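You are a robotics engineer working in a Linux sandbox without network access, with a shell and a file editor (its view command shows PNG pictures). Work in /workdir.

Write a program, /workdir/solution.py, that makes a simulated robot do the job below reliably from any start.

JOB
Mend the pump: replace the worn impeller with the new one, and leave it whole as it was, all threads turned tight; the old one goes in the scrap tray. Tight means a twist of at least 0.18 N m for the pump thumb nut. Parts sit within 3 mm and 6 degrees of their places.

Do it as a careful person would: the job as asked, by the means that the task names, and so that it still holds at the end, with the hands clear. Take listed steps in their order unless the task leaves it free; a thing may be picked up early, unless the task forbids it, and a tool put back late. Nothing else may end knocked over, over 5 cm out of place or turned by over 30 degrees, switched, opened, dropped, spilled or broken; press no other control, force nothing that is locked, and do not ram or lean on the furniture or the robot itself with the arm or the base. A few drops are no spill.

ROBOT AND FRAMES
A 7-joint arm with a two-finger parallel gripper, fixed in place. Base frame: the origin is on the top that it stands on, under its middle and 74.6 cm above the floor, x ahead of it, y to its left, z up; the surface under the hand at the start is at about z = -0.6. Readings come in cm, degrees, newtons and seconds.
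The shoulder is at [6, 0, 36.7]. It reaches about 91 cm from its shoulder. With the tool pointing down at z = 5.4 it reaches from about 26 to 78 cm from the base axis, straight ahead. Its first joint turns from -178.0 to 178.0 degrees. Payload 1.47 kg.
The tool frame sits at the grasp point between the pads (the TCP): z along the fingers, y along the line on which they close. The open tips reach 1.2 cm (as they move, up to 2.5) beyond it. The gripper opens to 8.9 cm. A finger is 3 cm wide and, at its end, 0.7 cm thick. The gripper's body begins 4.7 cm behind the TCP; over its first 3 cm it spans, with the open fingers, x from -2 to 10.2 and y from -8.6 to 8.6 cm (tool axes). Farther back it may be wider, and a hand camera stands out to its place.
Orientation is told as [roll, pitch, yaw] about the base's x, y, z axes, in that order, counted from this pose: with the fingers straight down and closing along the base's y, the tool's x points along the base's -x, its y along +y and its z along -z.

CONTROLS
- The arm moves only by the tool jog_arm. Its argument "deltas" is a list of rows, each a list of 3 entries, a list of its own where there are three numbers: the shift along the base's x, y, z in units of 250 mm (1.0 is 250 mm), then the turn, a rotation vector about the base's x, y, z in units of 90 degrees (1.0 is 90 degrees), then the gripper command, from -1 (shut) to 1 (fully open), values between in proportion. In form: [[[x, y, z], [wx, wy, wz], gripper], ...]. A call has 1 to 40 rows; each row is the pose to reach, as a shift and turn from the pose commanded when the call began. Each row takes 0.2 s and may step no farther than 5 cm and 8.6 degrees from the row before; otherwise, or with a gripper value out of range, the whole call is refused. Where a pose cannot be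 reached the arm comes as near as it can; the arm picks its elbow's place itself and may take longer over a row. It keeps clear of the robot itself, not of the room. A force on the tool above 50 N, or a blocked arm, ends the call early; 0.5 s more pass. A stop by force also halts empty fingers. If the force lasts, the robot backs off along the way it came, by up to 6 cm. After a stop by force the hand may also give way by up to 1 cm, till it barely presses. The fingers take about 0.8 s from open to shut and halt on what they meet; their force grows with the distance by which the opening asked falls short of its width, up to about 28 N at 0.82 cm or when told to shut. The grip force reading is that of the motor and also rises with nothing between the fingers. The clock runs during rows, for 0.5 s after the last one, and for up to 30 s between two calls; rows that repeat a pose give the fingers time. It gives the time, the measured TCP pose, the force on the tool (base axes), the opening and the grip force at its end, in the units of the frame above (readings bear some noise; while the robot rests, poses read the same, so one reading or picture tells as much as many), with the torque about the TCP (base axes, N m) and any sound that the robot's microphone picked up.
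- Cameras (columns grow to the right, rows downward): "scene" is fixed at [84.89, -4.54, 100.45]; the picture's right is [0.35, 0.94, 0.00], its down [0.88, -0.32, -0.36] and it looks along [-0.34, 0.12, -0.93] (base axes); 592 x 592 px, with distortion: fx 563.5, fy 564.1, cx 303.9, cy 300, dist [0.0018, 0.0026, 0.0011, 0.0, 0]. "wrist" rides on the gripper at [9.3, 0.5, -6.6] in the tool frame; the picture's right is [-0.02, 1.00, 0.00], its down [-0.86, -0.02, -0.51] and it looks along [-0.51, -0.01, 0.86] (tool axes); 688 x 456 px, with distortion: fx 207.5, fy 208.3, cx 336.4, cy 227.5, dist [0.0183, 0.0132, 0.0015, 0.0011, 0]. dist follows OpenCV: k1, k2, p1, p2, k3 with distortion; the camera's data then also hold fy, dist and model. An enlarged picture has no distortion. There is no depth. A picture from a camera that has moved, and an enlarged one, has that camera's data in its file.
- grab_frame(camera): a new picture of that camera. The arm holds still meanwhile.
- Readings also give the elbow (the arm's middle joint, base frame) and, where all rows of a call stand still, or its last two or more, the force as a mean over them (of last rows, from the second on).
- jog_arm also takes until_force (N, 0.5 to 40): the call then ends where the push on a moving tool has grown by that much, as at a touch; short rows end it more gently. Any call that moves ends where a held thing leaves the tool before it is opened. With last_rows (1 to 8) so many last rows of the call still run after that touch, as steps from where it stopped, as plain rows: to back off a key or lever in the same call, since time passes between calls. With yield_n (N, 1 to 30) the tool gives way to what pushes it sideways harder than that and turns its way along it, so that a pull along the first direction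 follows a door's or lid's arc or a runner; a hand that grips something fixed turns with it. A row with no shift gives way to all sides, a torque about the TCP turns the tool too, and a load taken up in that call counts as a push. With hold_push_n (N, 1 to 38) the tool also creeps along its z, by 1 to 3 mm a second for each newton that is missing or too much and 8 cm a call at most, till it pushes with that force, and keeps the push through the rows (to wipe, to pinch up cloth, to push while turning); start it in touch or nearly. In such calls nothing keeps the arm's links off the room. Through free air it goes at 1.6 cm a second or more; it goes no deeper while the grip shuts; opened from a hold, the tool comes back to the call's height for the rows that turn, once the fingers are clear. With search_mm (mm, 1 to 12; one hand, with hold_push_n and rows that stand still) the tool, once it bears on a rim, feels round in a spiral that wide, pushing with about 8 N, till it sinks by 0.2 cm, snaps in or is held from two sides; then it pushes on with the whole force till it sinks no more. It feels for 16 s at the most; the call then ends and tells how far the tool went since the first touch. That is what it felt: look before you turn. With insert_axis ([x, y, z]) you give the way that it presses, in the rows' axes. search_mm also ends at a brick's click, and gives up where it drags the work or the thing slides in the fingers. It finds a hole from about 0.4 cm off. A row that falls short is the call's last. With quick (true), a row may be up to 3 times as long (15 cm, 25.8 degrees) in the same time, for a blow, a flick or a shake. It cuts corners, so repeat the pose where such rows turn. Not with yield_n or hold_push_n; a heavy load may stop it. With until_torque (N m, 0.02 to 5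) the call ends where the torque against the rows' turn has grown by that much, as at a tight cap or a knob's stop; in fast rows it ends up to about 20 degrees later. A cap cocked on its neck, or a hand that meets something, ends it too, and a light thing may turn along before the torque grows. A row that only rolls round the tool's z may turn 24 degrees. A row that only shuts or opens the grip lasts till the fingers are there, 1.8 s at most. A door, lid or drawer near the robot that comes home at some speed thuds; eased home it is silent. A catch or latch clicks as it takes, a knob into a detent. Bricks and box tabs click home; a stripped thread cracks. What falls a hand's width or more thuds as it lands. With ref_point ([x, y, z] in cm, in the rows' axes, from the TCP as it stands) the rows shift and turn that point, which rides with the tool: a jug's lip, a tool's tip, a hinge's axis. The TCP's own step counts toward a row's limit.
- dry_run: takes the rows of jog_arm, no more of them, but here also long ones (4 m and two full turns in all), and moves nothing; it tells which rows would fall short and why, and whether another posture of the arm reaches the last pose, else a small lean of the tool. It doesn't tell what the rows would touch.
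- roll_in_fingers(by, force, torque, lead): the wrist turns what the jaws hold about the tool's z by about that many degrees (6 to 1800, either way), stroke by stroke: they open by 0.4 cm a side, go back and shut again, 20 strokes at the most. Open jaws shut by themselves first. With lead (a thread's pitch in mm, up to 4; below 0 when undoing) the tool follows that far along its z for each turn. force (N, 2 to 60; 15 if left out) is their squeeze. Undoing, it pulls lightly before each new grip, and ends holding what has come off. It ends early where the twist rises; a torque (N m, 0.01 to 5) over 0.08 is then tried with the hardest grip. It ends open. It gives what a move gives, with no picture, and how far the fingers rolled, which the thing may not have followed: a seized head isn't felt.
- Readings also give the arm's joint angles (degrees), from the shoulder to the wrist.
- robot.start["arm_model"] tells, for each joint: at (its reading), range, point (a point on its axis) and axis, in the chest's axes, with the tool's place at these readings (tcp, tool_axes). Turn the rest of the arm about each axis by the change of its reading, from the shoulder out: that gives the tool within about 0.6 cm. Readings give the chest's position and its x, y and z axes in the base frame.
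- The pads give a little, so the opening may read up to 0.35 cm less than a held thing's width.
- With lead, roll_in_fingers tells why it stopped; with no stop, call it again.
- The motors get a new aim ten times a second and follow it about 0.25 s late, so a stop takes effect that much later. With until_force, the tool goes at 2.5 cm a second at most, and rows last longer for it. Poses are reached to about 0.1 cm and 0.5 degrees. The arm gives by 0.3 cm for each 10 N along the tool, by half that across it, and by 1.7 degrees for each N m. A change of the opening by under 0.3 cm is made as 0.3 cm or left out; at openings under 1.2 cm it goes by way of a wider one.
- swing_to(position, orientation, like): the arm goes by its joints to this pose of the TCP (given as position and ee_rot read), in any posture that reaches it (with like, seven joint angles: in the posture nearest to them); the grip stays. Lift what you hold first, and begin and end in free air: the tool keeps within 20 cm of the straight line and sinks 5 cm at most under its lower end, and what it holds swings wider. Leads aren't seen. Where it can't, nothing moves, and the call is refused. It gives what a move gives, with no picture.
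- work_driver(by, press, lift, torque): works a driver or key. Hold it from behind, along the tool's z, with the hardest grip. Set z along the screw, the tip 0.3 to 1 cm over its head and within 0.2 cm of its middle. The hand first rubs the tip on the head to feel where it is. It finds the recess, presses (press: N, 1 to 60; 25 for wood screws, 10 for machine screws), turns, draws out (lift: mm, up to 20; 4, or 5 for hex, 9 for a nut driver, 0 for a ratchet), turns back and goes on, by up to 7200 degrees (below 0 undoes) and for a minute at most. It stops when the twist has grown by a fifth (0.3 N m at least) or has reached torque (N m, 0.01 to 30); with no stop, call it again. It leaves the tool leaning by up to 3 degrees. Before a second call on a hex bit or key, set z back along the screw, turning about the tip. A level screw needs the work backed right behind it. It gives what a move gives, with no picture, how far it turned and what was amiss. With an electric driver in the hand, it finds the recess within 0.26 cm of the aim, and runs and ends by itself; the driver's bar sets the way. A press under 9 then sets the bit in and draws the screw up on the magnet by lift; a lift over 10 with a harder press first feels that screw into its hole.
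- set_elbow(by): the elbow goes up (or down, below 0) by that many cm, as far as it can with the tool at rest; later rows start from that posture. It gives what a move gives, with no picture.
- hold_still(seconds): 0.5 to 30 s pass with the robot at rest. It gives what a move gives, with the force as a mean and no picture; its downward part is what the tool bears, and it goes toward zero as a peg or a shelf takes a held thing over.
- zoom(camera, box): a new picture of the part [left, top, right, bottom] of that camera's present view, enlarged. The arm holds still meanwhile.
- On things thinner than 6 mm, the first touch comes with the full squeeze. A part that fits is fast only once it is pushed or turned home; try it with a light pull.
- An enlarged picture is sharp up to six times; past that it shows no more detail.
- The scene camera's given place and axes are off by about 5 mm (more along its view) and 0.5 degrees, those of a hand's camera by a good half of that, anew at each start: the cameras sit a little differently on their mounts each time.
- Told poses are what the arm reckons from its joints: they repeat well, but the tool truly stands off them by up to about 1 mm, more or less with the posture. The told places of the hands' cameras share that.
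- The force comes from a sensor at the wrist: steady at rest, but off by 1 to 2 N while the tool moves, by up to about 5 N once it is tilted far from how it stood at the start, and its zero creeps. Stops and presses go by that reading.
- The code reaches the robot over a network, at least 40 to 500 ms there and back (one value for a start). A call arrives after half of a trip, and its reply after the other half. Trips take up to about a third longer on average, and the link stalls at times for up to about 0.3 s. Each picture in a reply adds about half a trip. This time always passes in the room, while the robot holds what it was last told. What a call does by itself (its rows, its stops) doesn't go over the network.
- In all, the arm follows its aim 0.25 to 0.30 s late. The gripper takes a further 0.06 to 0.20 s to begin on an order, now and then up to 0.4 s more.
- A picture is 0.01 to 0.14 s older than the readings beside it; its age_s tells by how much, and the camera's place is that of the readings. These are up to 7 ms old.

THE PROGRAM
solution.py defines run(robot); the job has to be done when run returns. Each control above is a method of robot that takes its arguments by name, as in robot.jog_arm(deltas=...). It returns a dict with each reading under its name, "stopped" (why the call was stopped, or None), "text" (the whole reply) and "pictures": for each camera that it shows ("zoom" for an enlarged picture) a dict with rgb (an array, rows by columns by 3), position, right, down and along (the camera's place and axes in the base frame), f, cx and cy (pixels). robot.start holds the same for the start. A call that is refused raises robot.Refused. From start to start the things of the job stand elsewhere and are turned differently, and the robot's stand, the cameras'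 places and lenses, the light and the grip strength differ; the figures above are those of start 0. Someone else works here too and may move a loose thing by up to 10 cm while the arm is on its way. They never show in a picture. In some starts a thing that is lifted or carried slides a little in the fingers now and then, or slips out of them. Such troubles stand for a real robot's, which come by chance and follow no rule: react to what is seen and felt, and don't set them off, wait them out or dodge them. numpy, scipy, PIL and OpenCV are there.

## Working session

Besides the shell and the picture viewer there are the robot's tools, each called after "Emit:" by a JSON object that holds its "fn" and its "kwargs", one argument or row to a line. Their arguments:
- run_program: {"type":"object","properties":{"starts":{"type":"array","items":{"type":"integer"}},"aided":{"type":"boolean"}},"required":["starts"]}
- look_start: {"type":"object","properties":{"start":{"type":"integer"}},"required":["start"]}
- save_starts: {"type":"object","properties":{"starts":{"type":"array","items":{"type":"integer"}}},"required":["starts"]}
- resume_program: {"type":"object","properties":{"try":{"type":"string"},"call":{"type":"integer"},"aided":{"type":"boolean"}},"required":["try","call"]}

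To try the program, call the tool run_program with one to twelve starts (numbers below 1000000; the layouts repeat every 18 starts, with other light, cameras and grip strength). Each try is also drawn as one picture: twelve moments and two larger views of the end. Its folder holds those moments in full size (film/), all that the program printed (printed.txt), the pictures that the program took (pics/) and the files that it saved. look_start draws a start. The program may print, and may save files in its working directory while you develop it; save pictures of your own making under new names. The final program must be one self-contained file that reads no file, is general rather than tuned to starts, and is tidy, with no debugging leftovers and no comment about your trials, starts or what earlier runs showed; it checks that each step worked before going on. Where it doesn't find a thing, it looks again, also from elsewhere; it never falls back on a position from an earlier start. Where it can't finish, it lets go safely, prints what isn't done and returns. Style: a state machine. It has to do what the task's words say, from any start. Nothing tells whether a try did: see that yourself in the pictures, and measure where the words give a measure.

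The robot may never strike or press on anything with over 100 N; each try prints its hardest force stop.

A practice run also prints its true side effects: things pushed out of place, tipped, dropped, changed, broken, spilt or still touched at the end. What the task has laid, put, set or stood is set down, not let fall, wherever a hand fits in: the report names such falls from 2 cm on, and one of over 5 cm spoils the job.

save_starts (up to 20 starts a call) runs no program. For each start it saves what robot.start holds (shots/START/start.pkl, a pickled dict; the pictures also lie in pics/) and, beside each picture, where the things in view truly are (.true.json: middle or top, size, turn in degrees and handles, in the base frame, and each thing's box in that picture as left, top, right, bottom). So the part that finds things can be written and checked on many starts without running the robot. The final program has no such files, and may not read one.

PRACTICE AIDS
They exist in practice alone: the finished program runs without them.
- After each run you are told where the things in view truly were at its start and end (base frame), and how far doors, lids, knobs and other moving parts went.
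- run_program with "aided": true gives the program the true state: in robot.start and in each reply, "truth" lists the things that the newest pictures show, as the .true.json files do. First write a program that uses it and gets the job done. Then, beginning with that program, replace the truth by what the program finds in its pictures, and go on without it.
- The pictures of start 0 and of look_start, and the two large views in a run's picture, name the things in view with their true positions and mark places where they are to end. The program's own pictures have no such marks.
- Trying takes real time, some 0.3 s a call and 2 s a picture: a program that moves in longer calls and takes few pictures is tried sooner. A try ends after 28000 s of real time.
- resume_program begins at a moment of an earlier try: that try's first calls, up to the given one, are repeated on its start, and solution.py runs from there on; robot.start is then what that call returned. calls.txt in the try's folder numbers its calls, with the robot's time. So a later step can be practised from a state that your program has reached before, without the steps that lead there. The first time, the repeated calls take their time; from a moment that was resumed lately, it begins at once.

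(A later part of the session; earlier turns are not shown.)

```bash
cd /workdir && cat dev/lab.py && cat dev/build.py && ls
```

```text
import sys,pickle,glob,json,time
sys.path.insert(0,'/workdir/dev')
import build
exec(build.source(),globals())
if 'tip_length' not in globals():
    def tip_length(w): return 1.2+np.sqrt(5.5**2-(w/2-0.9)**2)-4.204
np.set_printoptions(precision=3,suppress=True,linewidth=170)
def toolpose(r): return Pose(r['position'],Rotation.from_euler('xyz',r['ee_rot'],degrees=True).as_matrix()@np.diag([-1.,1,-1]))
def load_orbit(f,mount=np.zeros(6)):
    out,truth=pickle.load(open(f,'rb'))
    return [View(p,mount,toolpose(r),r['gripper_width']) for p,r in out],truth
def thing(truth,name): return [t for t in truth if t['name']==name][0]
def draw(view,items,crop=None,size=None):
    im=np.ascontiguousarray(view.rgb[:,:,::-1].astype('u1')); k=1; o=np.zeros(2)
    px=[view.project(sh.edges(p,view)[0]) for sh,p in items]
    if crop and len(px[0]):
        c=(px[0].min(0)+px[0].max(0))/2; h=max((px[0].max(0)-px[0].min(0)).max()/2*crop,10); k=size/(2*h); o=c-h
        im=cv2.warpAffine(im,np.array([[k,0,-k*o[0]],[0,k,-k*o[1]]]),(size,size),flags=cv2.INTER_CUBIC)
    for q,col in zip(px,[(0,255,0),(0,0,255),(255,255,0),(255,0,255)]*9):
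        for u,v in (q-o)*k: cv2.circle(im,(int(round(u)),int(round(v))),1,col,-1)
    return im
def sheet(ims,cols,out='/workdir/tmp/a.png'):
    h=max(i.shape[0] for i in ims); w=max(i.shape[1] for i in ims)
    ims=[cv2.copyMakeBorder(i,0,h-i.shape[0],0,w-i.shape[1],0) for i in ims]
    while len(ims)%cols: ims.append(np.zeros_like(ims[0]))
    cv2.imwrite(out,np.vstack([np.hstack(ims[i:i+cols]) for i in range(0,len(ims),cols)]))
def dims(cases,shape,window=0.1):
    """per rim: least-squares (outward, up) correction over cases=[(views,pose)]"""
    for pts,out,_ in shape.rims:
        if not len(pts): continue
        A=[];b=[]
        for views,pose in cases:
            for v in views:
                key=(id(v),id(shape),window,tuple(pose.at))
                if key not in _c: _c[key]=match_edges(v,shape,pose,window)
                m=_c[key]
                if not m: continue
                d=np.linalg.norm(m.points[:,None]-pts,axis=2); sel=d.min(1)<1e-4
                if not sel.any(): continue
                P=m.points[sel]; o=out[d.argmin(1)[sel]]
                f=lambda Q:((v.project(pose.world(Q))-m.pixels[sel])*m.across[sel]).sum(1)/m.noise
                e=f(P); A.append(np.c_[(f(P+.01*o)-e)/.01,(f(P+.01*UP)-e)/.01]); b.append(e)
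        if not A: continue
        A=np.vstack(A); b=np.concatenate(b)
        best=min((least_squares(lambda x:np.r_[A@x+b,x*2],x0,loss='cauchy') for x0 in ([0,0],[window/2,0],[-window/2,0],[0,window],[0,-window])),key=lambda r:r.cost)
        e=A@best.x+b
        print('rim p0',pts[0],'n',out[0][:2],'N',len(b),'d_out,d_z',best.x,'inl %.2f'%(abs(e)<1.5).mean())
_c={}
def load_pic(f):
    p=json.load(open(f[:-4]+'.json')); p['rgb']=cv2.imread(f)[:,:,::-1]; return p
def unp(f):
    out=[]
    with open(f,'rb') as h:
        while True:
            try: out.append(pickle.load(h))
            except EOFError: return out
def PP(t): return None if t is None else Pose(*t)
class Run:
    def __init__(s,name):
        s.d='/workdir/runs/'+name; s.looks={l['n']:l for l in unp(s.d+'/looks.pkl')}; s.fits=unp(s.d+'/fits.pkl')
        fs=sorted(glob.glob(s.d+'/pics/*_zoom.png'),key=lambda f:int(f.split('/')[-1].split('_')[0]))
        for l,f in zip(s.looks.values(),fs[len(fs)-len(s.looks):]): l['file']=f
    def view(s,n):
        l=s.looks[n]; return View(load_pic(l['file']),l['mount'],PP(l['tool']),l['opening'])
    def tagged(s,*tags): return [(s.view(f['n']),PP(f['pose']),f) for f in s.fits if f['tag'] in tags]
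class FakeRobot:
    Refused=ValueError
    def __init__(s,run):
        s.d='/workdir/runs/'+run
        fs=sorted(glob.glob(s.d+'/pics/*_scene.png'))
        s.start=dict(pickle.load(open('/workdir/shots/0/start.pkl','rb')))
        s.start['pictures']={'scene':load_pic(fs[0]),'wrist':s.start['pictures']['wrist']}; s.scene=load_pic(fs[1])
    def grab_frame(s,camera): return {'pictures':{'scene':s.scene}}
def surveyed(run):
    j=Job(FakeRobot(run)); j.arm.rise=j.arm.swing=lambda *a:None; j.survey(); return j
def bench_for(n):
    p,t,m=pickle.load(open('/workdir/tmp/bench%d.pkl'%n,'rb')); T=TableMap.__new__(TableMap); T.__dict__=m
    parts=[Nut(STUD_X),Nut(-STUD_X),Cover(),Strainer(),Cap(),WornImpeller(),NewImpeller(place=LOST)]
    return Bench(parts,Pose(**p),Pose(**t),T)
def lean_of(t): return np.degrees(np.arcsin(t.rot[2,0]))
def describe(b,part,opts):
    if not opts: return 'NONE'
    c,t,span=min(opts,key=lambda o:o[0]); h=t.relative(part.pose); L=part.landings(h,span); k=L.argmin()
    tl=stance(np.zeros(3),0,LEANS[k]); p=tl.carry(h)
    drop=p.world(part.shape.corners)[:,2].min()-tl.world(finger_room(span))[:,2].min()
    return 'n=%d c=%.0f lean %.0f roll %.0f span %.1f ax.y %.1f mid %s -> lean %d tilt %.0f drop %.2f'%(len(opts),c,lean_of(t),roll(t),span,h.rot[1,2],(t.local(part.middle)-UP*tip_length(span)).round(1),LEANS[k],p.tilt,drop)
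def exam_views(r,f):
    l=r.looks[f['n']]; parts=[Nut(STUD_X),Nut(-STUD_X),Cover(),Strainer(),Cap(),WornImpeller(),NewImpeller(place=LOST)]
    for p,pl,po in zip(parts,l['places'],l['poses']): p.place,p.pose=pl,PP(po)
    b=Bench(parts,PP(l['pump']),PP(l['tray']),None); vs=[r.view(k) for k in f['ns']]
    for v in vs: v.screens=[(b.pump_shape(),b.pump),(TRAY,b.tray)]
    return b,parts[l['index']],vs
def fake_job(r,f):
    b,part,vs=exam_views(r,f); j=Job.__new__(Job); j.bench,j.part,j.parts=b,part,b.parts; j.look_around=lambda *a:vs; return j
import glob,sys
def source(dev=False):
    s=''
    for f in sorted(glob.glob('/workdir/src/*.py')):
        if '05_' not in f: s+=open(f).read()
    s=s.replace('#SHAPES\n',open('/workdir/src/05_shapes.py').read()+'\n')
    if not dev: s=''.join(l for l in s.splitlines(True) if '#DEV' not in l)
    return s
if __name__=='__main__':
    dev='final' not in sys.argv
    s=source(dev)
    if dev:
        for f in ['/workdir/dev/hooks.py']+sys.argv[1:]: s+='\n\n'+open(f).read()
    open('/workdir/solution.py','w').write(s)
    compile(s,'solution.py','exec')
dev
pics
runs
shots
solution.py
src
start0
tmp
```

```bash
cd /workdir && cat src/05_shapes.py src/30_job.py
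```

```text
# Nominal measures. The size factor that the pump's parts share is fitted from the pictures.
STUD_X, PIN_TOP, THREAD_PITCH, THREAD_LENGTH = 6.72, 10.36, 0.1, 0.56
IMPELLER_Z, CAP_Z, STRAINER_Z, RIM_Z, NUT_Z = 7.27, 9.40, 8.67, 9.16, 9.66
BOARD_HEIGHT, TRAY_FLOOR = 0.76, 0.4


def pin(x, radius, flat, low):
    return [Drum(radius, low, PIN_TOP - 0.2, at=(x, 0), edges="s"),
            Drum(flat, PIN_TOP - 0.2, PIN_TOP, at=(x, 0), edges="t")]


def placed(shape, x, z):
    return [solid.placed(x, z) for solid in shape.solids]


def flank(side):
    """An ear with its stud, and the room that the outlet pipe may take."""
    return [Slab(1.75, 1.06, 8.3, RIM_Z, at=(6.05 * side, 0), edges=""), *pin(STUD_X * side, 0.29, 0.19, RIM_Z),
            Slab(0.95, 1.9, 6.8, 8.7, at=(2.1 * side, 5.6 * side), edges="")]


BODY = Shape(Slab(7.68, 5.75, 0.0, 0.6, edges="t"), Slab(3.2, 3.2, 0.6, 6.6, edges=""),
             Drum(4.42, 6.6, 7.1, edges=""), Drum(4.4, 7.1, STRAINER_Z, 3.9, edges=""),
             Drum(3.93, 7.1, STRAINER_Z, 3.45, edges="th"), Drum(4.42, STRAINER_Z, RIM_Z, 3.93, edges="th"),
             *pin(0, 0.39, 0.24, 7.1), *flank(1), *flank(-1))
ROUND_IMPELLER = Shape(Drum(2.9, 0.0, 0.27, 0.415, edges="tbh"), Drum(0.87, 0.27, 2.11, 0.415, edges="tsh"))
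IMPELLER = Shape(*ROUND_IMPELLER.solids,
                 *(Slab(1.0, 0.105, 0.27, 0.93, yaw=a, at=1.75 * heading(a), edges="t") for a in range(0, 360, 60)))
SWEPT_IMPELLER = Shape(*ROUND_IMPELLER.solids, Drum(2.75, 0.27, 0.93, edges=""))
CAP = Shape(Drum(0.96, 0.0, 1.26, 0.415, edges="bsh"), Dome(0.96, 1.26, 1.66))
STRAINER = Shape(Drum(3.8, 0.0, 0.29, edges="tb"), Drum(2.22, 0.29, 2.9, edges=""), Dome(2.22, 2.9, 3.1))
ROUND_COVER = Shape(Drum(4.43, 0.0, 0.4, 2.47), Drum(2.78, 0.4, 2.96, 2.47), Drum(2.78, 2.96, 3.33, 1.035),
                    Drum(1.39, 3.33, 6.03, 1.035, edges="th"))
COVER = Shape(*ROUND_COVER.solids, *(Slab(2.0, 1.06, 0.0, 0.4, at=(x, 0)) for x in (5.8, -5.8)),
              *(Drum(0.38, -0.03, 0.43, at=(x, 0), edges="tb") for x in (STUD_X, -STUD_X)))
NUT = Shape(Drum(0.77, 0.0, 0.48, 0.31), Drum(1.32, 0.48, 1.73, 0.31))
TRAY, TRAY_OUTLINE = (Shape(Slab(7.0, 5.5, 0.0, 2.85, wall=0.3, edges=edges)) for edges in ("th", "t"))
SHUT_PUMP = Shape(*BODY.solids, *placed(COVER, 0, RIM_Z), *placed(NUT, STUD_X, NUT_Z), *placed(NUT, -STUD_X, NUT_Z))
# The nuts may sit short of tight, so they take no part in the calibration.
SHUT_PUMP_BUT_NUTS = Shape(*BODY.solids, *placed(COVER, 0, RIM_Z),
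                           *(Drum(1.4, NUT_Z, NUT_Z + 1.9, at=(x, 0), edges="") for x in (STUD_X, -STUD_X)))


# ---------------------------------------------------------------- job

TRAVEL_HEIGHT, SEARCH_HEIGHT, SWING_HEIGHT = 20.5, 31.0, 40.0  # of the TCP over the table
STROKE = 135                # the roll to either side with which a nut is turned
TIGHT, TIGHT_AIM = 0.23, 0.3  # the twist that a nut has to take, and the one at which turning ends
PATIENCE = 16               # how often a state is tried for one part
PUSH = 38.0                 # the force that drives a push fit home


class Job:
    """The state machine. Each state is a method that gives the next one."""

    def __init__(self, robot):
        self.robot, self.arm = robot, Arm(robot)
        self.kept = [Nut(STUD_X), Nut(-STUD_X), Cover(), Strainer(), Cap()]
        self.worn, self.spare = WornImpeller(), NewImpeller(place=LOST)
        self.parts = [*self.kept, self.worn, self.spare]
        self.part, self.hold = self.parts[0], None  # the part being worked on, and its pose in the tool frame
        self.bench = self.mount = None
        self.lens, self.lens_tool = View(robot.start["pictures"]["wrist"]), self.arm.tool
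        self.visits = Counter()

    def run(self):
        state = self.survey
        state = dev_begin(self, state)  #DEV
        while state:
            self.visits[state, self.part] += 1
            if self.visits[state, self.part] > PATIENCE and state != self.choose:
                state = self.give_up
            dev_state(self, state)  #DEV
            try:
                state = state()
            except (Trouble, self.robot.Refused) as trouble:
                print(f"Setback with the {self.part.name} in {state.__name__}: {trouble}.")
                log('TROUBLE', state.__name__, self.part.name, trouble)  #DEV
                if isinstance(trouble, Slipped):
                    self.part.pose, self.part.place = self.arm.tool.carry(self.hold), LOST
                self.part.doubtful = True
                state = self.regroup

    @property
    def ceiling(self):
        return self.bench.floor + TRAVEL_HEIGHT

    @property
    def seat(self):
        return self.bench.pump.carry(self.part.seat)

    # ------------------------------------------------------------ looking

    def look(self, point, radius):
        """An enlarged picture from the hand camera of what lies within radius of the point."""
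        as_at_start = self.lens_tool.world(self.arm.tool.local(point))
        half = np.clip(radius * self.lens.pixels_per_cm(as_at_start), 38, self.lens.extent / 2)
        middle = np.clip(self.lens.project(as_at_start), half, self.lens.extent - half)
        box = np.concatenate([middle - half, middle + half]).astype(int).tolist()
        reply = self.robot.zoom(camera="wrist", box=box)
        view = View(reply["pictures"]["zoom"], self.mount, self.arm.tool, self.arm.opening)
        if self.arm.holding:
            view.screens = [(self.part.shape, self.arm.tool.carry(self.hold))]
        dev_look(self, reply, view)  #DEV
        return view

    def look_down(self, point, radius, height=TRAVEL_HEIGHT):
        """Takes the hand over the point, or as near as it gets, and looks past what it holds."""
        z = self.bench.floor + height
        aside = 4 + self.part.shape.radius / 2 if self.arm.holding else 0
        tool = rolled(within_reach(at_height(point - 5 * heading(bearing(point)), z)))
        sides = [tool.shifted(side * tool.rot[:, 1]) for side in (aside, -aside)]
        self.arm.travel(min(sides, key=lambda pose: apart(pose.at, self.arm.tool.at)), z)
        return self.look(point, radius)

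    def look_around(self, point, radius):
        """Pictures of the point from four sides."""
        views, z = [], self.bench.floor + SEARCH_HEIGHT
        self.arm.asked = WIDE_OPEN
        for angle in sorted((-135, -45, 45, 135), reverse=bool(roll(self.arm.aim) > 0)):
            at = rolled(at_height(point, z), angle).world([4, 0, 0])
            self.arm.travel(rolled(within_reach(at), angle), z)
            views.append(self.look(point, radius))
            views[-1].screens = [(self.bench.pump_shape(), self.bench.pump), (TRAY, self.bench.tray)]
        return views

    def sight_pump(self):
        """Brings the pump's pose up to date."""
        bench, shape, freedom = self.bench, self.bench.pump_shape(), slack(xy=0.5, yaw=3)
        views = [self.look_down(bench.pump.world(UP * RIM_Z), 10)]
        pose = spot(views, shape, spun(bench.pump, (0, -3, 3, -6, 6)), 1.5, freedom)[0]
        if pose.score < SEEN:
            views = [self.look_down(bench.pump.world(UP * RIM_Z), SHIFTED + 8, SEARCH_HEIGHT)]
            pose = spot(views, shape, spun(bench.pump, range(-60, 61, 5)), SHIFTED, freedom, 3)[0]
        dev_fit(self, 'pump', views, shape, pose, bench.pump)  #DEV
        if pose.score < SEEN:
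            raise Trouble("the pump is not to be seen")
        bench.pump = pose

    def sight_pump_closely(self):
        bench = self.bench
        views = [self.look(bench.pump.world(UP * RIM_Z), 9)]
        pose = refine(views, bench.pump_shape(), bench.pump, slack(xy=0.2, yaw=0.5))
        dev_fit(self, 'pump near', views, None, pose, bench.pump)  #DEV
        if pose.score < SEEN:
            raise Trouble("the pump has moved")
        bench.pump = pose

    def sight_tray(self):
        bench = self.bench
        for tile in bench.tiles(bench.tray.at):
            views = [self.look_down(tile, SHIFTED + 7, SEARCH_HEIGHT)]
            guesses = spun(Pose(tile), range(0, 180, 6))
            pose = spot(views, TRAY, guesses, SHIFTED, slack(xy=0.5, yaw=4, size=0.02), 3)[0]
            dev_fit(self, 'tray', views, TRAY, pose, bench.tray)  #DEV
            if pose.score > SURE:
                bench.tray = pose
                return
        raise Trouble("the scrap tray is not to be seen")

    def sight_lying(self):
        """Tells whether the part is seen lying where it was left, and brings its pose up to date."""
        part = self.part
        views = [self.look(part.middle, part.shape.radius + 1.5)]
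        pose = spot(views, part.shape, part.guesses(part.pose), 1.2, part.freedom(xy=0.5, z=0.01))[0]
        dev_fit(self, part.name + ' lying', views, part.shape, pose, part.pose)  #DEV
        if pose.score > SURE:
            part.pose = pose
        return pose.score > SURE

    def sight_seated(self):
        """Measures how far the part stands above its seat on the pump."""
        part, seat = self.part, self.seat
        views = [self.look(seat.world(part.shape.middle) + UP * part.proud, part.shape.radius + 1)]
        views[0].screens = [(BODY, self.bench.pump)]
        pose = best_of(refine(views, part.core, seat.shifted(UP * z), slack(xy=0.03, z=0.3))
                       for z in np.arange(0, PIN_TOP - part.seat_height, 0.3))
        dev_fit(self, part.name + ' seated', views, part.shape, pose, seat)  #DEV
        if pose.score < FOUND:
            part.pose, part.place = seat, LOST
            raise Trouble("it is not seen on its seat")
        part.proud = max(pose.at[2] - seat.at[2], 0.0)

    def sight_held(self):
        """Measures how the part sits in the fingers. Tells whether it is seen there, along the tool."""
        part, tool = self.part, self.arm.tool
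        taken = tool.carry(Pose(self.hold.at, turn(UP * self.hold.yaw) @ turn([180, 0, 0]), self.hold.size))
        views = [self.look(taken.world(UP * part.shape.height / 3), part.shape.radius + 1.0)]
        views[0].screens = []
        straight = spot(views, part.shape, part.guesses(taken), 0.8, part.freedom(xy=0.2, z=0.2))[0]
        free = refine(views, part.shape, straight, part.freedom(xy=0.2, z=0.2, tilt=4))
        dev_fit(self, part.name + ' held', views, part.shape, straight, taken)  #DEV
        dev_fit(self, part.name + ' free', views, part.shape, free, taken)  #DEV
        askew = free.score > straight.score + 0.08 and free.relative(straight).tilt > part.askew
        if max(free.score, straight.score) > SEEN:
            self.hold = tool.relative(free if askew else straight)
        return straight.score > SURE and not askew

    def examine(self, point, reach, height):
        """Looks closely for the part, lying any way, within reach of the point and up to height over it."""
        part, core, size = self.part, self.part.core, self.bench.pump.size
        grain, spacing = 0.04 + 0.05 * core.radius, 15 if core.radius > 2 else 22.5
        views = self.look_around(point + UP * (height + core.height) / 2, reach + part.shape.radius + 1)

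        def fit(guess):
            return refine(views, core, guess, slack(xy=0.5, z=0.5, tilt=15), np.geomspace(2.5 * grain, 0.05, 5))

        def best(fits):
            dev_examine(self, 'examine', views, point, reach, height, fits)  #DEV
            return best_of([Pose(point), *(pose for pose in fits if not self.bench.mistaken(part, pose))])

        guesses = [core.resting(point + UP * z, rot, size) for z in np.arange(0, height, 5 * grain)
                   for rot in tilted(np.arange(0, 181, spacing), spacing)]
        pose = best([fit(rough) for rough in search(views, core, guesses, reach, grain, 8)])
        # A stubby part looks much the same from its ends and from the side, so these are tried as well.
        turns = [pose.rot @ rot for rot in tilted((0, 90, 180), 90)]
        pose = best([fit(fit(Pose(pose.world(core.middle) - size * rot @ core.middle, rot, size))) for rot in turns])
        if part.symmetry and pose.score > SEEN:
            guesses = spun(pose, range(0, part.symmetry, 3))
            pose = spot(views, part.shape, guesses, 0.2, part.freedom(xy=0.3, z=0.3, tilt=3))[0]
        dev_fit(self, part.name + ' examined', views, part.shape, pose, part.pose)  #DEV
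        return pose

    def sightings(self):
        """Matches for the lost part on top of the pump and on the table, from its last place outward."""
        part, bench = self.part, self.bench
        lowest = IMPELLER_Z if part.fixing == PRESSED else part.seat_height
        tops = [bench.pump.world([x, 0, max(lowest, RIM_Z * bool(x))]) for x in (0, STUD_X, -STUD_X)]
        places = sorted(tops + bench.tiles(part.middle), key=lambda place: np.linalg.norm(place - part.middle))
        for place in places + bench.tiles(part.middle + 0.75 * SHIFTED):
            if place[2] > bench.floor + 1:
                yield self.examine(place, 3.6, 3.2)
                continue
            views = self.look_around(place, SHIFTED + part.core.radius)
            guesses = [part.core.resting(place + UP * z, rot, bench.pump.size) for z in (0, 0.6)
                       for rot in tilted((0, *part.sides, 180), 15)]
            hints = spot(views, part.core, guesses, SHIFTED, slack(xy=0.5, z=0.3, tilt=8), 24)
            dev_examine(self, 'tile', views, place, SHIFTED, 0, hints)  #DEV
            points = []
            for hint in hints:
                point = at_height(hint.world(part.core.middle), bench.floor)
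                if len(points) < (3 if hint.score > HINT else 1) and all(apart(point, other) > 2 for other in points) and not bench.mistaken(part, hint):
                    points.append(point)
                    yield self.examine(point, 1.0 + 0.5 * part.core.radius, 1.0)

    # ------------------------------------------------------------ handling

    def easiest(self, options):
        """Of the options (drawback, tool pose, ...) the best one that the arm gets to, or None."""
        options = sorted((option for option in options if option[0] < np.inf), key=lambda option: option[0])
        return next((option for option in options[:150] if self.arm.can_travel(option[1], self.ceiling)), None)

    def take(self, tool, width, leeway=0.35):
        """Goes at the part along the tool, from just in front of it, and grips it."""
        arm, along = self.arm, tool.rot[:, 2]
        arm.settle(backed(tool, (tool.at - arm.aim.at) @ along))
        if arm.feel(tool.at[2], way=along):
            if np.linalg.norm(arm.tool.at - tool.at) > 0.4:
                raise Trouble("the fingers met something")
            arm.ease()
        arm.grip(width, leeway)
        self.hold = arm.tool.relative(self.part.pose)
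        self.hold.at[1] = tool.local(self.part.pose.at)[1]

    def withdraw(self):
        """Backs the hand out and up, and sets it upright."""
        arm = self.arm
        with suppress(OutOfReach):
            if arm.tool.at[2] < self.ceiling - 1 and leaning(arm.aim):
< truncated lines 271-344 >
...ose(middle + UP * RIM_Z)], 45, slack(xy=0.5, size=0.03), 4)
        pump = best_of(spot(views, SHUT_PUMP, spun(cover.shifted(-UP * RIM_Z * cover.size), range(0, 180, 4)), 1.0,
                            slack(xy=0.5, yaw=3, size=0.03))[0] for cover in covers)
        if pump.score < SEEN:
            raise Trouble("the pump is not to be seen")
        trays = spot(views, TRAY, spun(Pose(middle), range(0, 180, 8)), 50, slack(xy=0.5, yaw=4), 6)
        tray = max(trays, key=lambda pose: pose.score - apart(pose.at, pump.at) / 200)
        spare = spot(views, ROUND_IMPELLER, [Pose(middle + UP * BOARD_HEIGHT)], 45, slack(xy=0.5, tilt=5), 4)[0]
        log('survey', [(p.at, p.score) for p in (pump, tray, spare)])  #DEV
        table = TableMap(views[0], pump, [(pump.at, 16), (tray.at, 11), (spare.at, 11)])
        self.bench, self.spare.pose = Bench(self.parts, pump, tray, table), spare
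        return self.measure

    def measure(self):
        """Measures the pump and the hand camera's mount from four sides, and the height by touch."""
        arm, bench, views = self.arm, self.bench, []
        arm.asked = WIDE_OPEN
        for height, angle, aside in ((13, -135, 6), (6, -45, -3), (13, 45, -6), (6, 135, 3)):
            tool = rolled(bench.pump.at + UP * (SHUT_PUMP.height + height), angle)
            arm.move(tool.shifted(aside * tool.rot[:, 1]))
            views.append(self.look(bench.pump.world(UP * 10), 9.5))
        pump, mount = calibrate(views, bench.pump)
        dev_fit(self, 'pump', views, SHUT_PUMP, pump, bench.pump)  #DEV
        if pump.score < SEEN:
            raise Trouble("the pump is not where it was seen")
        spout = pump.world(UP * SHUT_PUMP.height) + UP * tip_length(0)
        arm.asked = 0.0
        arm.move(rolled(spout + UP * 2.5, 90))
        if not arm.feel(spout[2] - 2.5, pace=0.2):
            raise Trouble("the pump's spout is not where it was seen")
        error = UP * (arm.tool.at[2] - spout[2])
        shift = pump.at + error - bench.pump.at
        bench.pump, self.mount = pump.shifted(error), mount + [*views[0].told[1] @ error, 0, 0, 0]
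        log('calibrated', bench.pump.at, bench.pump.yaw, bench.pump.size, self.mount, error)  #DEV
        bench.table.middle, bench.tray = bench.pump.at, bench.tray.shifted(shift)
        self.spare.pose = self.spare.pose.shifted(shift)
        arm.asked = WIDE_OPEN
        self.sight_tray()
        return self.choose

    def choose(self):
        """Decides on the next step from where the parts are."""
        if self.part.place == IN_HAND:
            return self.scrap if self.part is self.worn else self.park
        waiting = [part for part in self.parts if part.leaving]
        waiting += [part for part in (self.spare, *reversed(self.kept)) if not part.fast]
        if self.part.place != LOST:
            if not waiting:
                return self.inspect
            self.part = waiting[0]
        return {ON_PUMP: self.grip_fitted, LOOSE: self.fetch, LOST: self.locate}[self.part.place]

    # ------------------------------------------------------------ states: taking apart

    def grip_fitted(self):
        """Grips a part that is on the pump, to take it off or to fit it further."""
        part, arm = self.part, self.arm
        angle = (-STROKE if part.leaving else STROKE) if part.fixing == SCREWED else 0

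        def grasp(proud):
            part.pose = self.seat.shifted(UP * proud)
            return min(part.usual_grasps(), key=lambda tool: abs(roll(tool) - angle))

        arm.asked = part.width * self.seat.size + PLAY
        self.sight_pump()
        highest = (PIN_TOP - part.seat_height) * part.doubtful + max(part.shape.height - part.tip, 2.0)
        arm.travel(grasp(highest + 1.0), self.ceiling)
        self.sight_pump_closely()
        self.sight_seated()
        self.take(grasp(part.proud), part.width * self.seat.size)
        part.doubtful = False
        if part.fixing == SCREWED:
            return self.unscrew if part.leaving else self.start_thread
        return self.pull_off if part.leaving else self.push_on

    def unscrew(self):
        part = self.part
        for _ in range(14):
            self.arm.spin(2 * STROKE, THREAD_PITCH)
            part.proud += THREAD_PITCH * STROKE / 180
            if part.proud > THREAD_LENGTH / 2 and not self.on_thread():
                part.place = IN_HAND
                return self.park
            part.easy_strokes += 1
            self.regrip(-STROKE)
        raise Trouble("it does not come off")

    def pull_off(self):
        part, arm = self.part, self.arm
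        seated = arm.tool.at[2]
        if arm.feel(seated + PIN_TOP - part.seat_height + 0.4, 18.0, pace=0.3) or arm.load[2] < -5:
            arm.feel(seated - 0.5)
            raise Trouble("it does not come off")
        part.place = IN_HAND
        return self.choose

    def park(self):
        stands = self.part.landings(self.hold, self.arm.opening).min() < 15
        self.set_down(self.carry_to(self.bench.free_spots(self.part, 6 if stands else 12)), LOOSE)
        return self.choose

    def scrap(self):
        bench = self.bench
        if self.part.doubtful:
            self.sight_tray()
        middle = at_height(bench.tray.at, bench.floor + TRAY_FLOOR)
        tool = self.carry_to([middle, middle - heading(bearing(middle))])
        views = [self.look(bench.tray.world(TRAY.middle), 12)]
        tray = spot(views, TRAY_OUTLINE, spun(bench.tray, (0, -3, 3)), 2.5, slack(xy=0.3, z=0.1, yaw=2))[0]
        dev_fit(self, 'tray near', views, TRAY, tray, bench.tray)  #DEV
        if tray.score < FOUND:
            raise Trouble("the scrap tray has moved")
        bench.tray = tray
        if apart(tray.at, middle) > 0.6:
            return self.scrap
        self.set_down(tool, IN_TRAY)
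        return self.choose

    # ------------------------------------------------------------ states: putting together

    def fetch(self):
        """Picks up a part that stands free, in the grip in which it can be fitted."""
        part, arm = self.part, self.arm
        tools = part.usual_grasps()
        twisted = [5 * (not reachable(self.seat.carry(part.pose.relative(tool)))) for tool in tools]
        option = self.easiest(zip(np.add(self.bench.risks(part, tools), twisted), tools, itertools.count()))
        if not option:
            return self.retrieve
        arm.asked = part.width + 2 * PLAY
        arm.travel(option[1].shifted(UP * (part.shape.height + 1.5)), self.ceiling)
        part.place = LOST
        if not self.sight_lying():
            raise Trouble("it is no longer where it was")
        self.take(part.usual_grasps()[option[2]], part.width * part.pose.size)
        part.place = IN_HAND
        return self.offer if self.sight_held() else self.park

    def offer(self):
        """Lines the held part up with its seat and lowers it till it bears."""
        part, arm = self.part, self.arm

        def seating():
            seats = spun(self.seat, range(0, 360, part.symmetry or 15))
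            tools = [seat.carry(self.hold.relative(Pose(np.zeros(3)))) for seat in seats]
            if part.fixing == SCREWED:
                return min(tools, key=lambda tool: abs(roll(tool) - STROKE))
            return next(filter(reachable, tools))

        entry = (PIN_TOP - part.seat_height) * self.seat.size
        clear = entry + (1.1 if isinstance(part, Strainer) else 0.4)
        self.carry(seating())
        self.sight_pump_closely()
        if not self.sight_held():
            raise Trouble("it has turned in the fingers")
        tool = seating()
        arm.settle(tool.shifted(UP * clear))
        arm.feel(tool.at[2] - 0.5, 12.0 if part.fixing == PRESSED else 4.0, pace=0.15)
        proud = arm.tool.at[2] - tool.at[2]
        log('offer gap', proud)  #DEV
        if proud > {SCREWED: entry + 0.4, PRESSED: entry - 0.12, LAID: 0.4}[part.fixing]:
            raise Trouble("it does not go in")
        return self.start_thread if part.fixing == SCREWED else self.push_on

    def push_on(self):
        """Pushes the held part down on its seat and lets go."""
        part, arm = self.part, self.arm
        part.place = ON_PUMP
        if part.fixing == PRESSED:
            seated = arm.tool.at[2] + self.seat.at[2] - arm.tool.world(self.hold.at)[2]
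            arm.feel(seated - 0.6, PUSH if part is self.spare else PUSH / 2, pace=0.15)
            log('push gap', arm.tool.at[2] - seated)  #DEV
        arm.ease()
        arm.release()
        return self.press_cap if isinstance(part, Cap) else self.check_seat

    def press_cap(self):
        """Presses on the cap with the fingertips, as it may take more force than the grip passes on."""
        arm, top = self.arm, self.seat.world(UP * CAP.height) + UP * tip_length(0)
        arm.rise(top[2] + 1.5)
        arm.open(0.0)
        arm.settle(Pose(top + UP * 1.2, arm.aim.rot))
        if not arm.feel(top[2] - 0.5, PUSH, pace=0.15):
            raise Trouble("it does not bear the push")
        log('press gap', arm.tool.at[2] - top[2])  #DEV
        return self.check_seat

    def start_thread(self):
        arm = self.arm
        arm.feel(arm.tool.at[2] - 1.0, pace=0.15)
        arm.spin(-2 * STROKE, THREAD_PITCH, turning=12, until_torque=0.15)
        arm.ease()
        self.part.place = ON_PUMP if self.on_thread() else IN_HAND
        if self.part.place == IN_HAND:
            raise Trouble("it did not catch its thread")
        return self.tighten

    def tighten(self):
        """Runs the nut down stroke by stroke, and turns it in small steps till it takes the twist."""
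        part, arm = self.part, self.arm
        for _ in range(12):
            idle = self.regrip(STROKE)
            part.easy_strokes -= 1
            if not arm.spin(-2 * STROKE, THREAD_PITCH, turning=22.5 if part.easy_strokes > 1 else 9, until_torque=0.12):
                continue
            if roll(arm.aim) < 30 - STROKE:
                idle = self.regrip(0)
            twists = [0.0]
            while len(twists) < 15 and twists[-1] < TIGHT_AIM:
                arm.spin(-2.5)
                twists.append(arm.twist - idle)
            log('twists', np.array(twists))  #DEV
            if max(twists) > TIGHT:
                arm.release()
                return self.check_seat
        part.leaving = True
        raise Trouble("it does not come tight")

    def check_seat(self):
        part, arm = self.part, self.arm
        arm.rise(self.seat.world(UP * part.shape.height)[2] + tip_length(0) + 1.5)
        part.proud = 0.0
        self.sight_pump_closely()
        self.sight_seated()
        if part.proud > 0.2:
            part.leaving = part.fixing != PRESSED
            raise Trouble("it is not down on its seat")
        part.fast = True
        return self.choose

    def inspect(self):
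        """Has a last look into the tray and at the pump, and takes the hand clear."""
        self.part = self.worn
        self.sight_tray()
        if not (self.sight_lying() and self.bench.in_tray(self.worn)):
            self.worn.place = LOST
            return self.locate
        self.sight_pump()
        self.arm.rise(self.bench.floor + SEARCH_HEIGHT)
        print("The pump is mended and the worn impeller lies in the scrap tray.")

    # ------------------------------------------------------------ states: after a setback

    def regroup(self):
        if self.mount is None:
            return self.survey
        if self.part.place != IN_HAND:
            self.arm.release()
        self.withdraw()
        if self.part.place != LOST:
            self.sight_pump()
        return self.choose

    def locate(self):
        """Finds the part wherever and however it lies."""
        part, bench = self.part, self.bench
        pose = next((pose for pose in self.sightings() if pose.score > FOUND), None)
        if pose is None:
            return self.give_up
        pose = pose.shifted(UP * max(bench.floor - pose.world(part.shape.corners)[:, 2].min(), 0))
        # Of the spins that look the same, it most likely has the one nearest to its last.
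        pose = max(spun(pose, range(0, 360, part.symmetry or 1)), key=lambda same: np.vdot(same.rot, part.pose.rot))
        part.pose, part.doubtful = pose, True
        straight, height = pose.tilt < 2 * part.askew, pose.at[2] - bench.floor
        if straight and part.fixing != LAID and apart(pose.at, self.seat.at) < 0.3 and height < PIN_TOP * pose.size:
            part.place, part.proud = ON_PUMP, pose.at[2] - self.seat.at[2]
        elif part is self.worn and bench.in_tray(part):
            part.place, part.leaving = IN_TRAY, False
        elif (part is not self.worn and pose.tilt < part.askew and height < BOARD_HEIGHT + 0.5
              and bench.gap_from(part)(part.middle) > part.shape.radius + 2):
            part.pose = Pose(pose.at, turn(UP * pose.yaw), pose.size)
            part.place, part.leaving, part.doubtful = LOOSE, False, False
        return self.retrieve if part.place == LOST else self.choose

    def retrieve(self):
        """Picks the part up as it lies, leaning so that it can be set down more upright."""
        part, arm = self.part, self.arm
        part.place, part.doubtful = LOST, True
        for play in (PLAY, PLAY / 2):
            if option := self.easiest(self.bench.grasps(part, play)):
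                break
        else:
            raise Trouble("the fingers cannot get at it")
        _, tool, span = option
        log('GRASP', option[0], tool.at, 'roll', roll(tool), 'lean', np.degrees(np.arcsin(tool.rot[2, 0])), 'span', span, 'middle in tool', tool.local(part.middle), 'axis', tool.relative(part.pose).rot[:, 2])  #DEV
        arm.asked = span + play
        arm.travel(backed(tool), self.ceiling)
        self.take(tool, span, leeway=1.5)
        if arm.feel(backed(tool).at[2], 6.0, way=tool.rot[:, 2]):
            arm.feel(tool.at[2], way=tool.rot[:, 2])
            raise Trouble("it is caught on something")
        part.place = IN_HAND
        self.carry(upright(arm.aim))
        return self.choose

    def give_up(self):
        """Puts down what the hand holds, takes the hand clear and tells what is not done."""
        arm = self.arm
        with suppress(Trouble, self.robot.Refused):
            if self.part.place == IN_HAND:
                self.park()
        with suppress(Trouble, self.robot.Refused):
            if arm.holding and self.part.place == IN_HAND:
                arm.feel(self.bench.floor)
                self.part.place = LOOSE
            arm.release()
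            arm.rise(SEARCH_HEIGHT)
        undone = [f"the {part.name} is {part.place} and not fitted anew" for part in (self.spare, *self.kept) if not part.fast]
        if self.worn.place != IN_TRAY:
            undone.insert(0, f"the worn impeller is {self.worn.place}, not in the scrap tray")
        print("Not done: " + ("; ".join(undone) or "the last check") + ".")


def run(robot):
    Job(robot).run()
```

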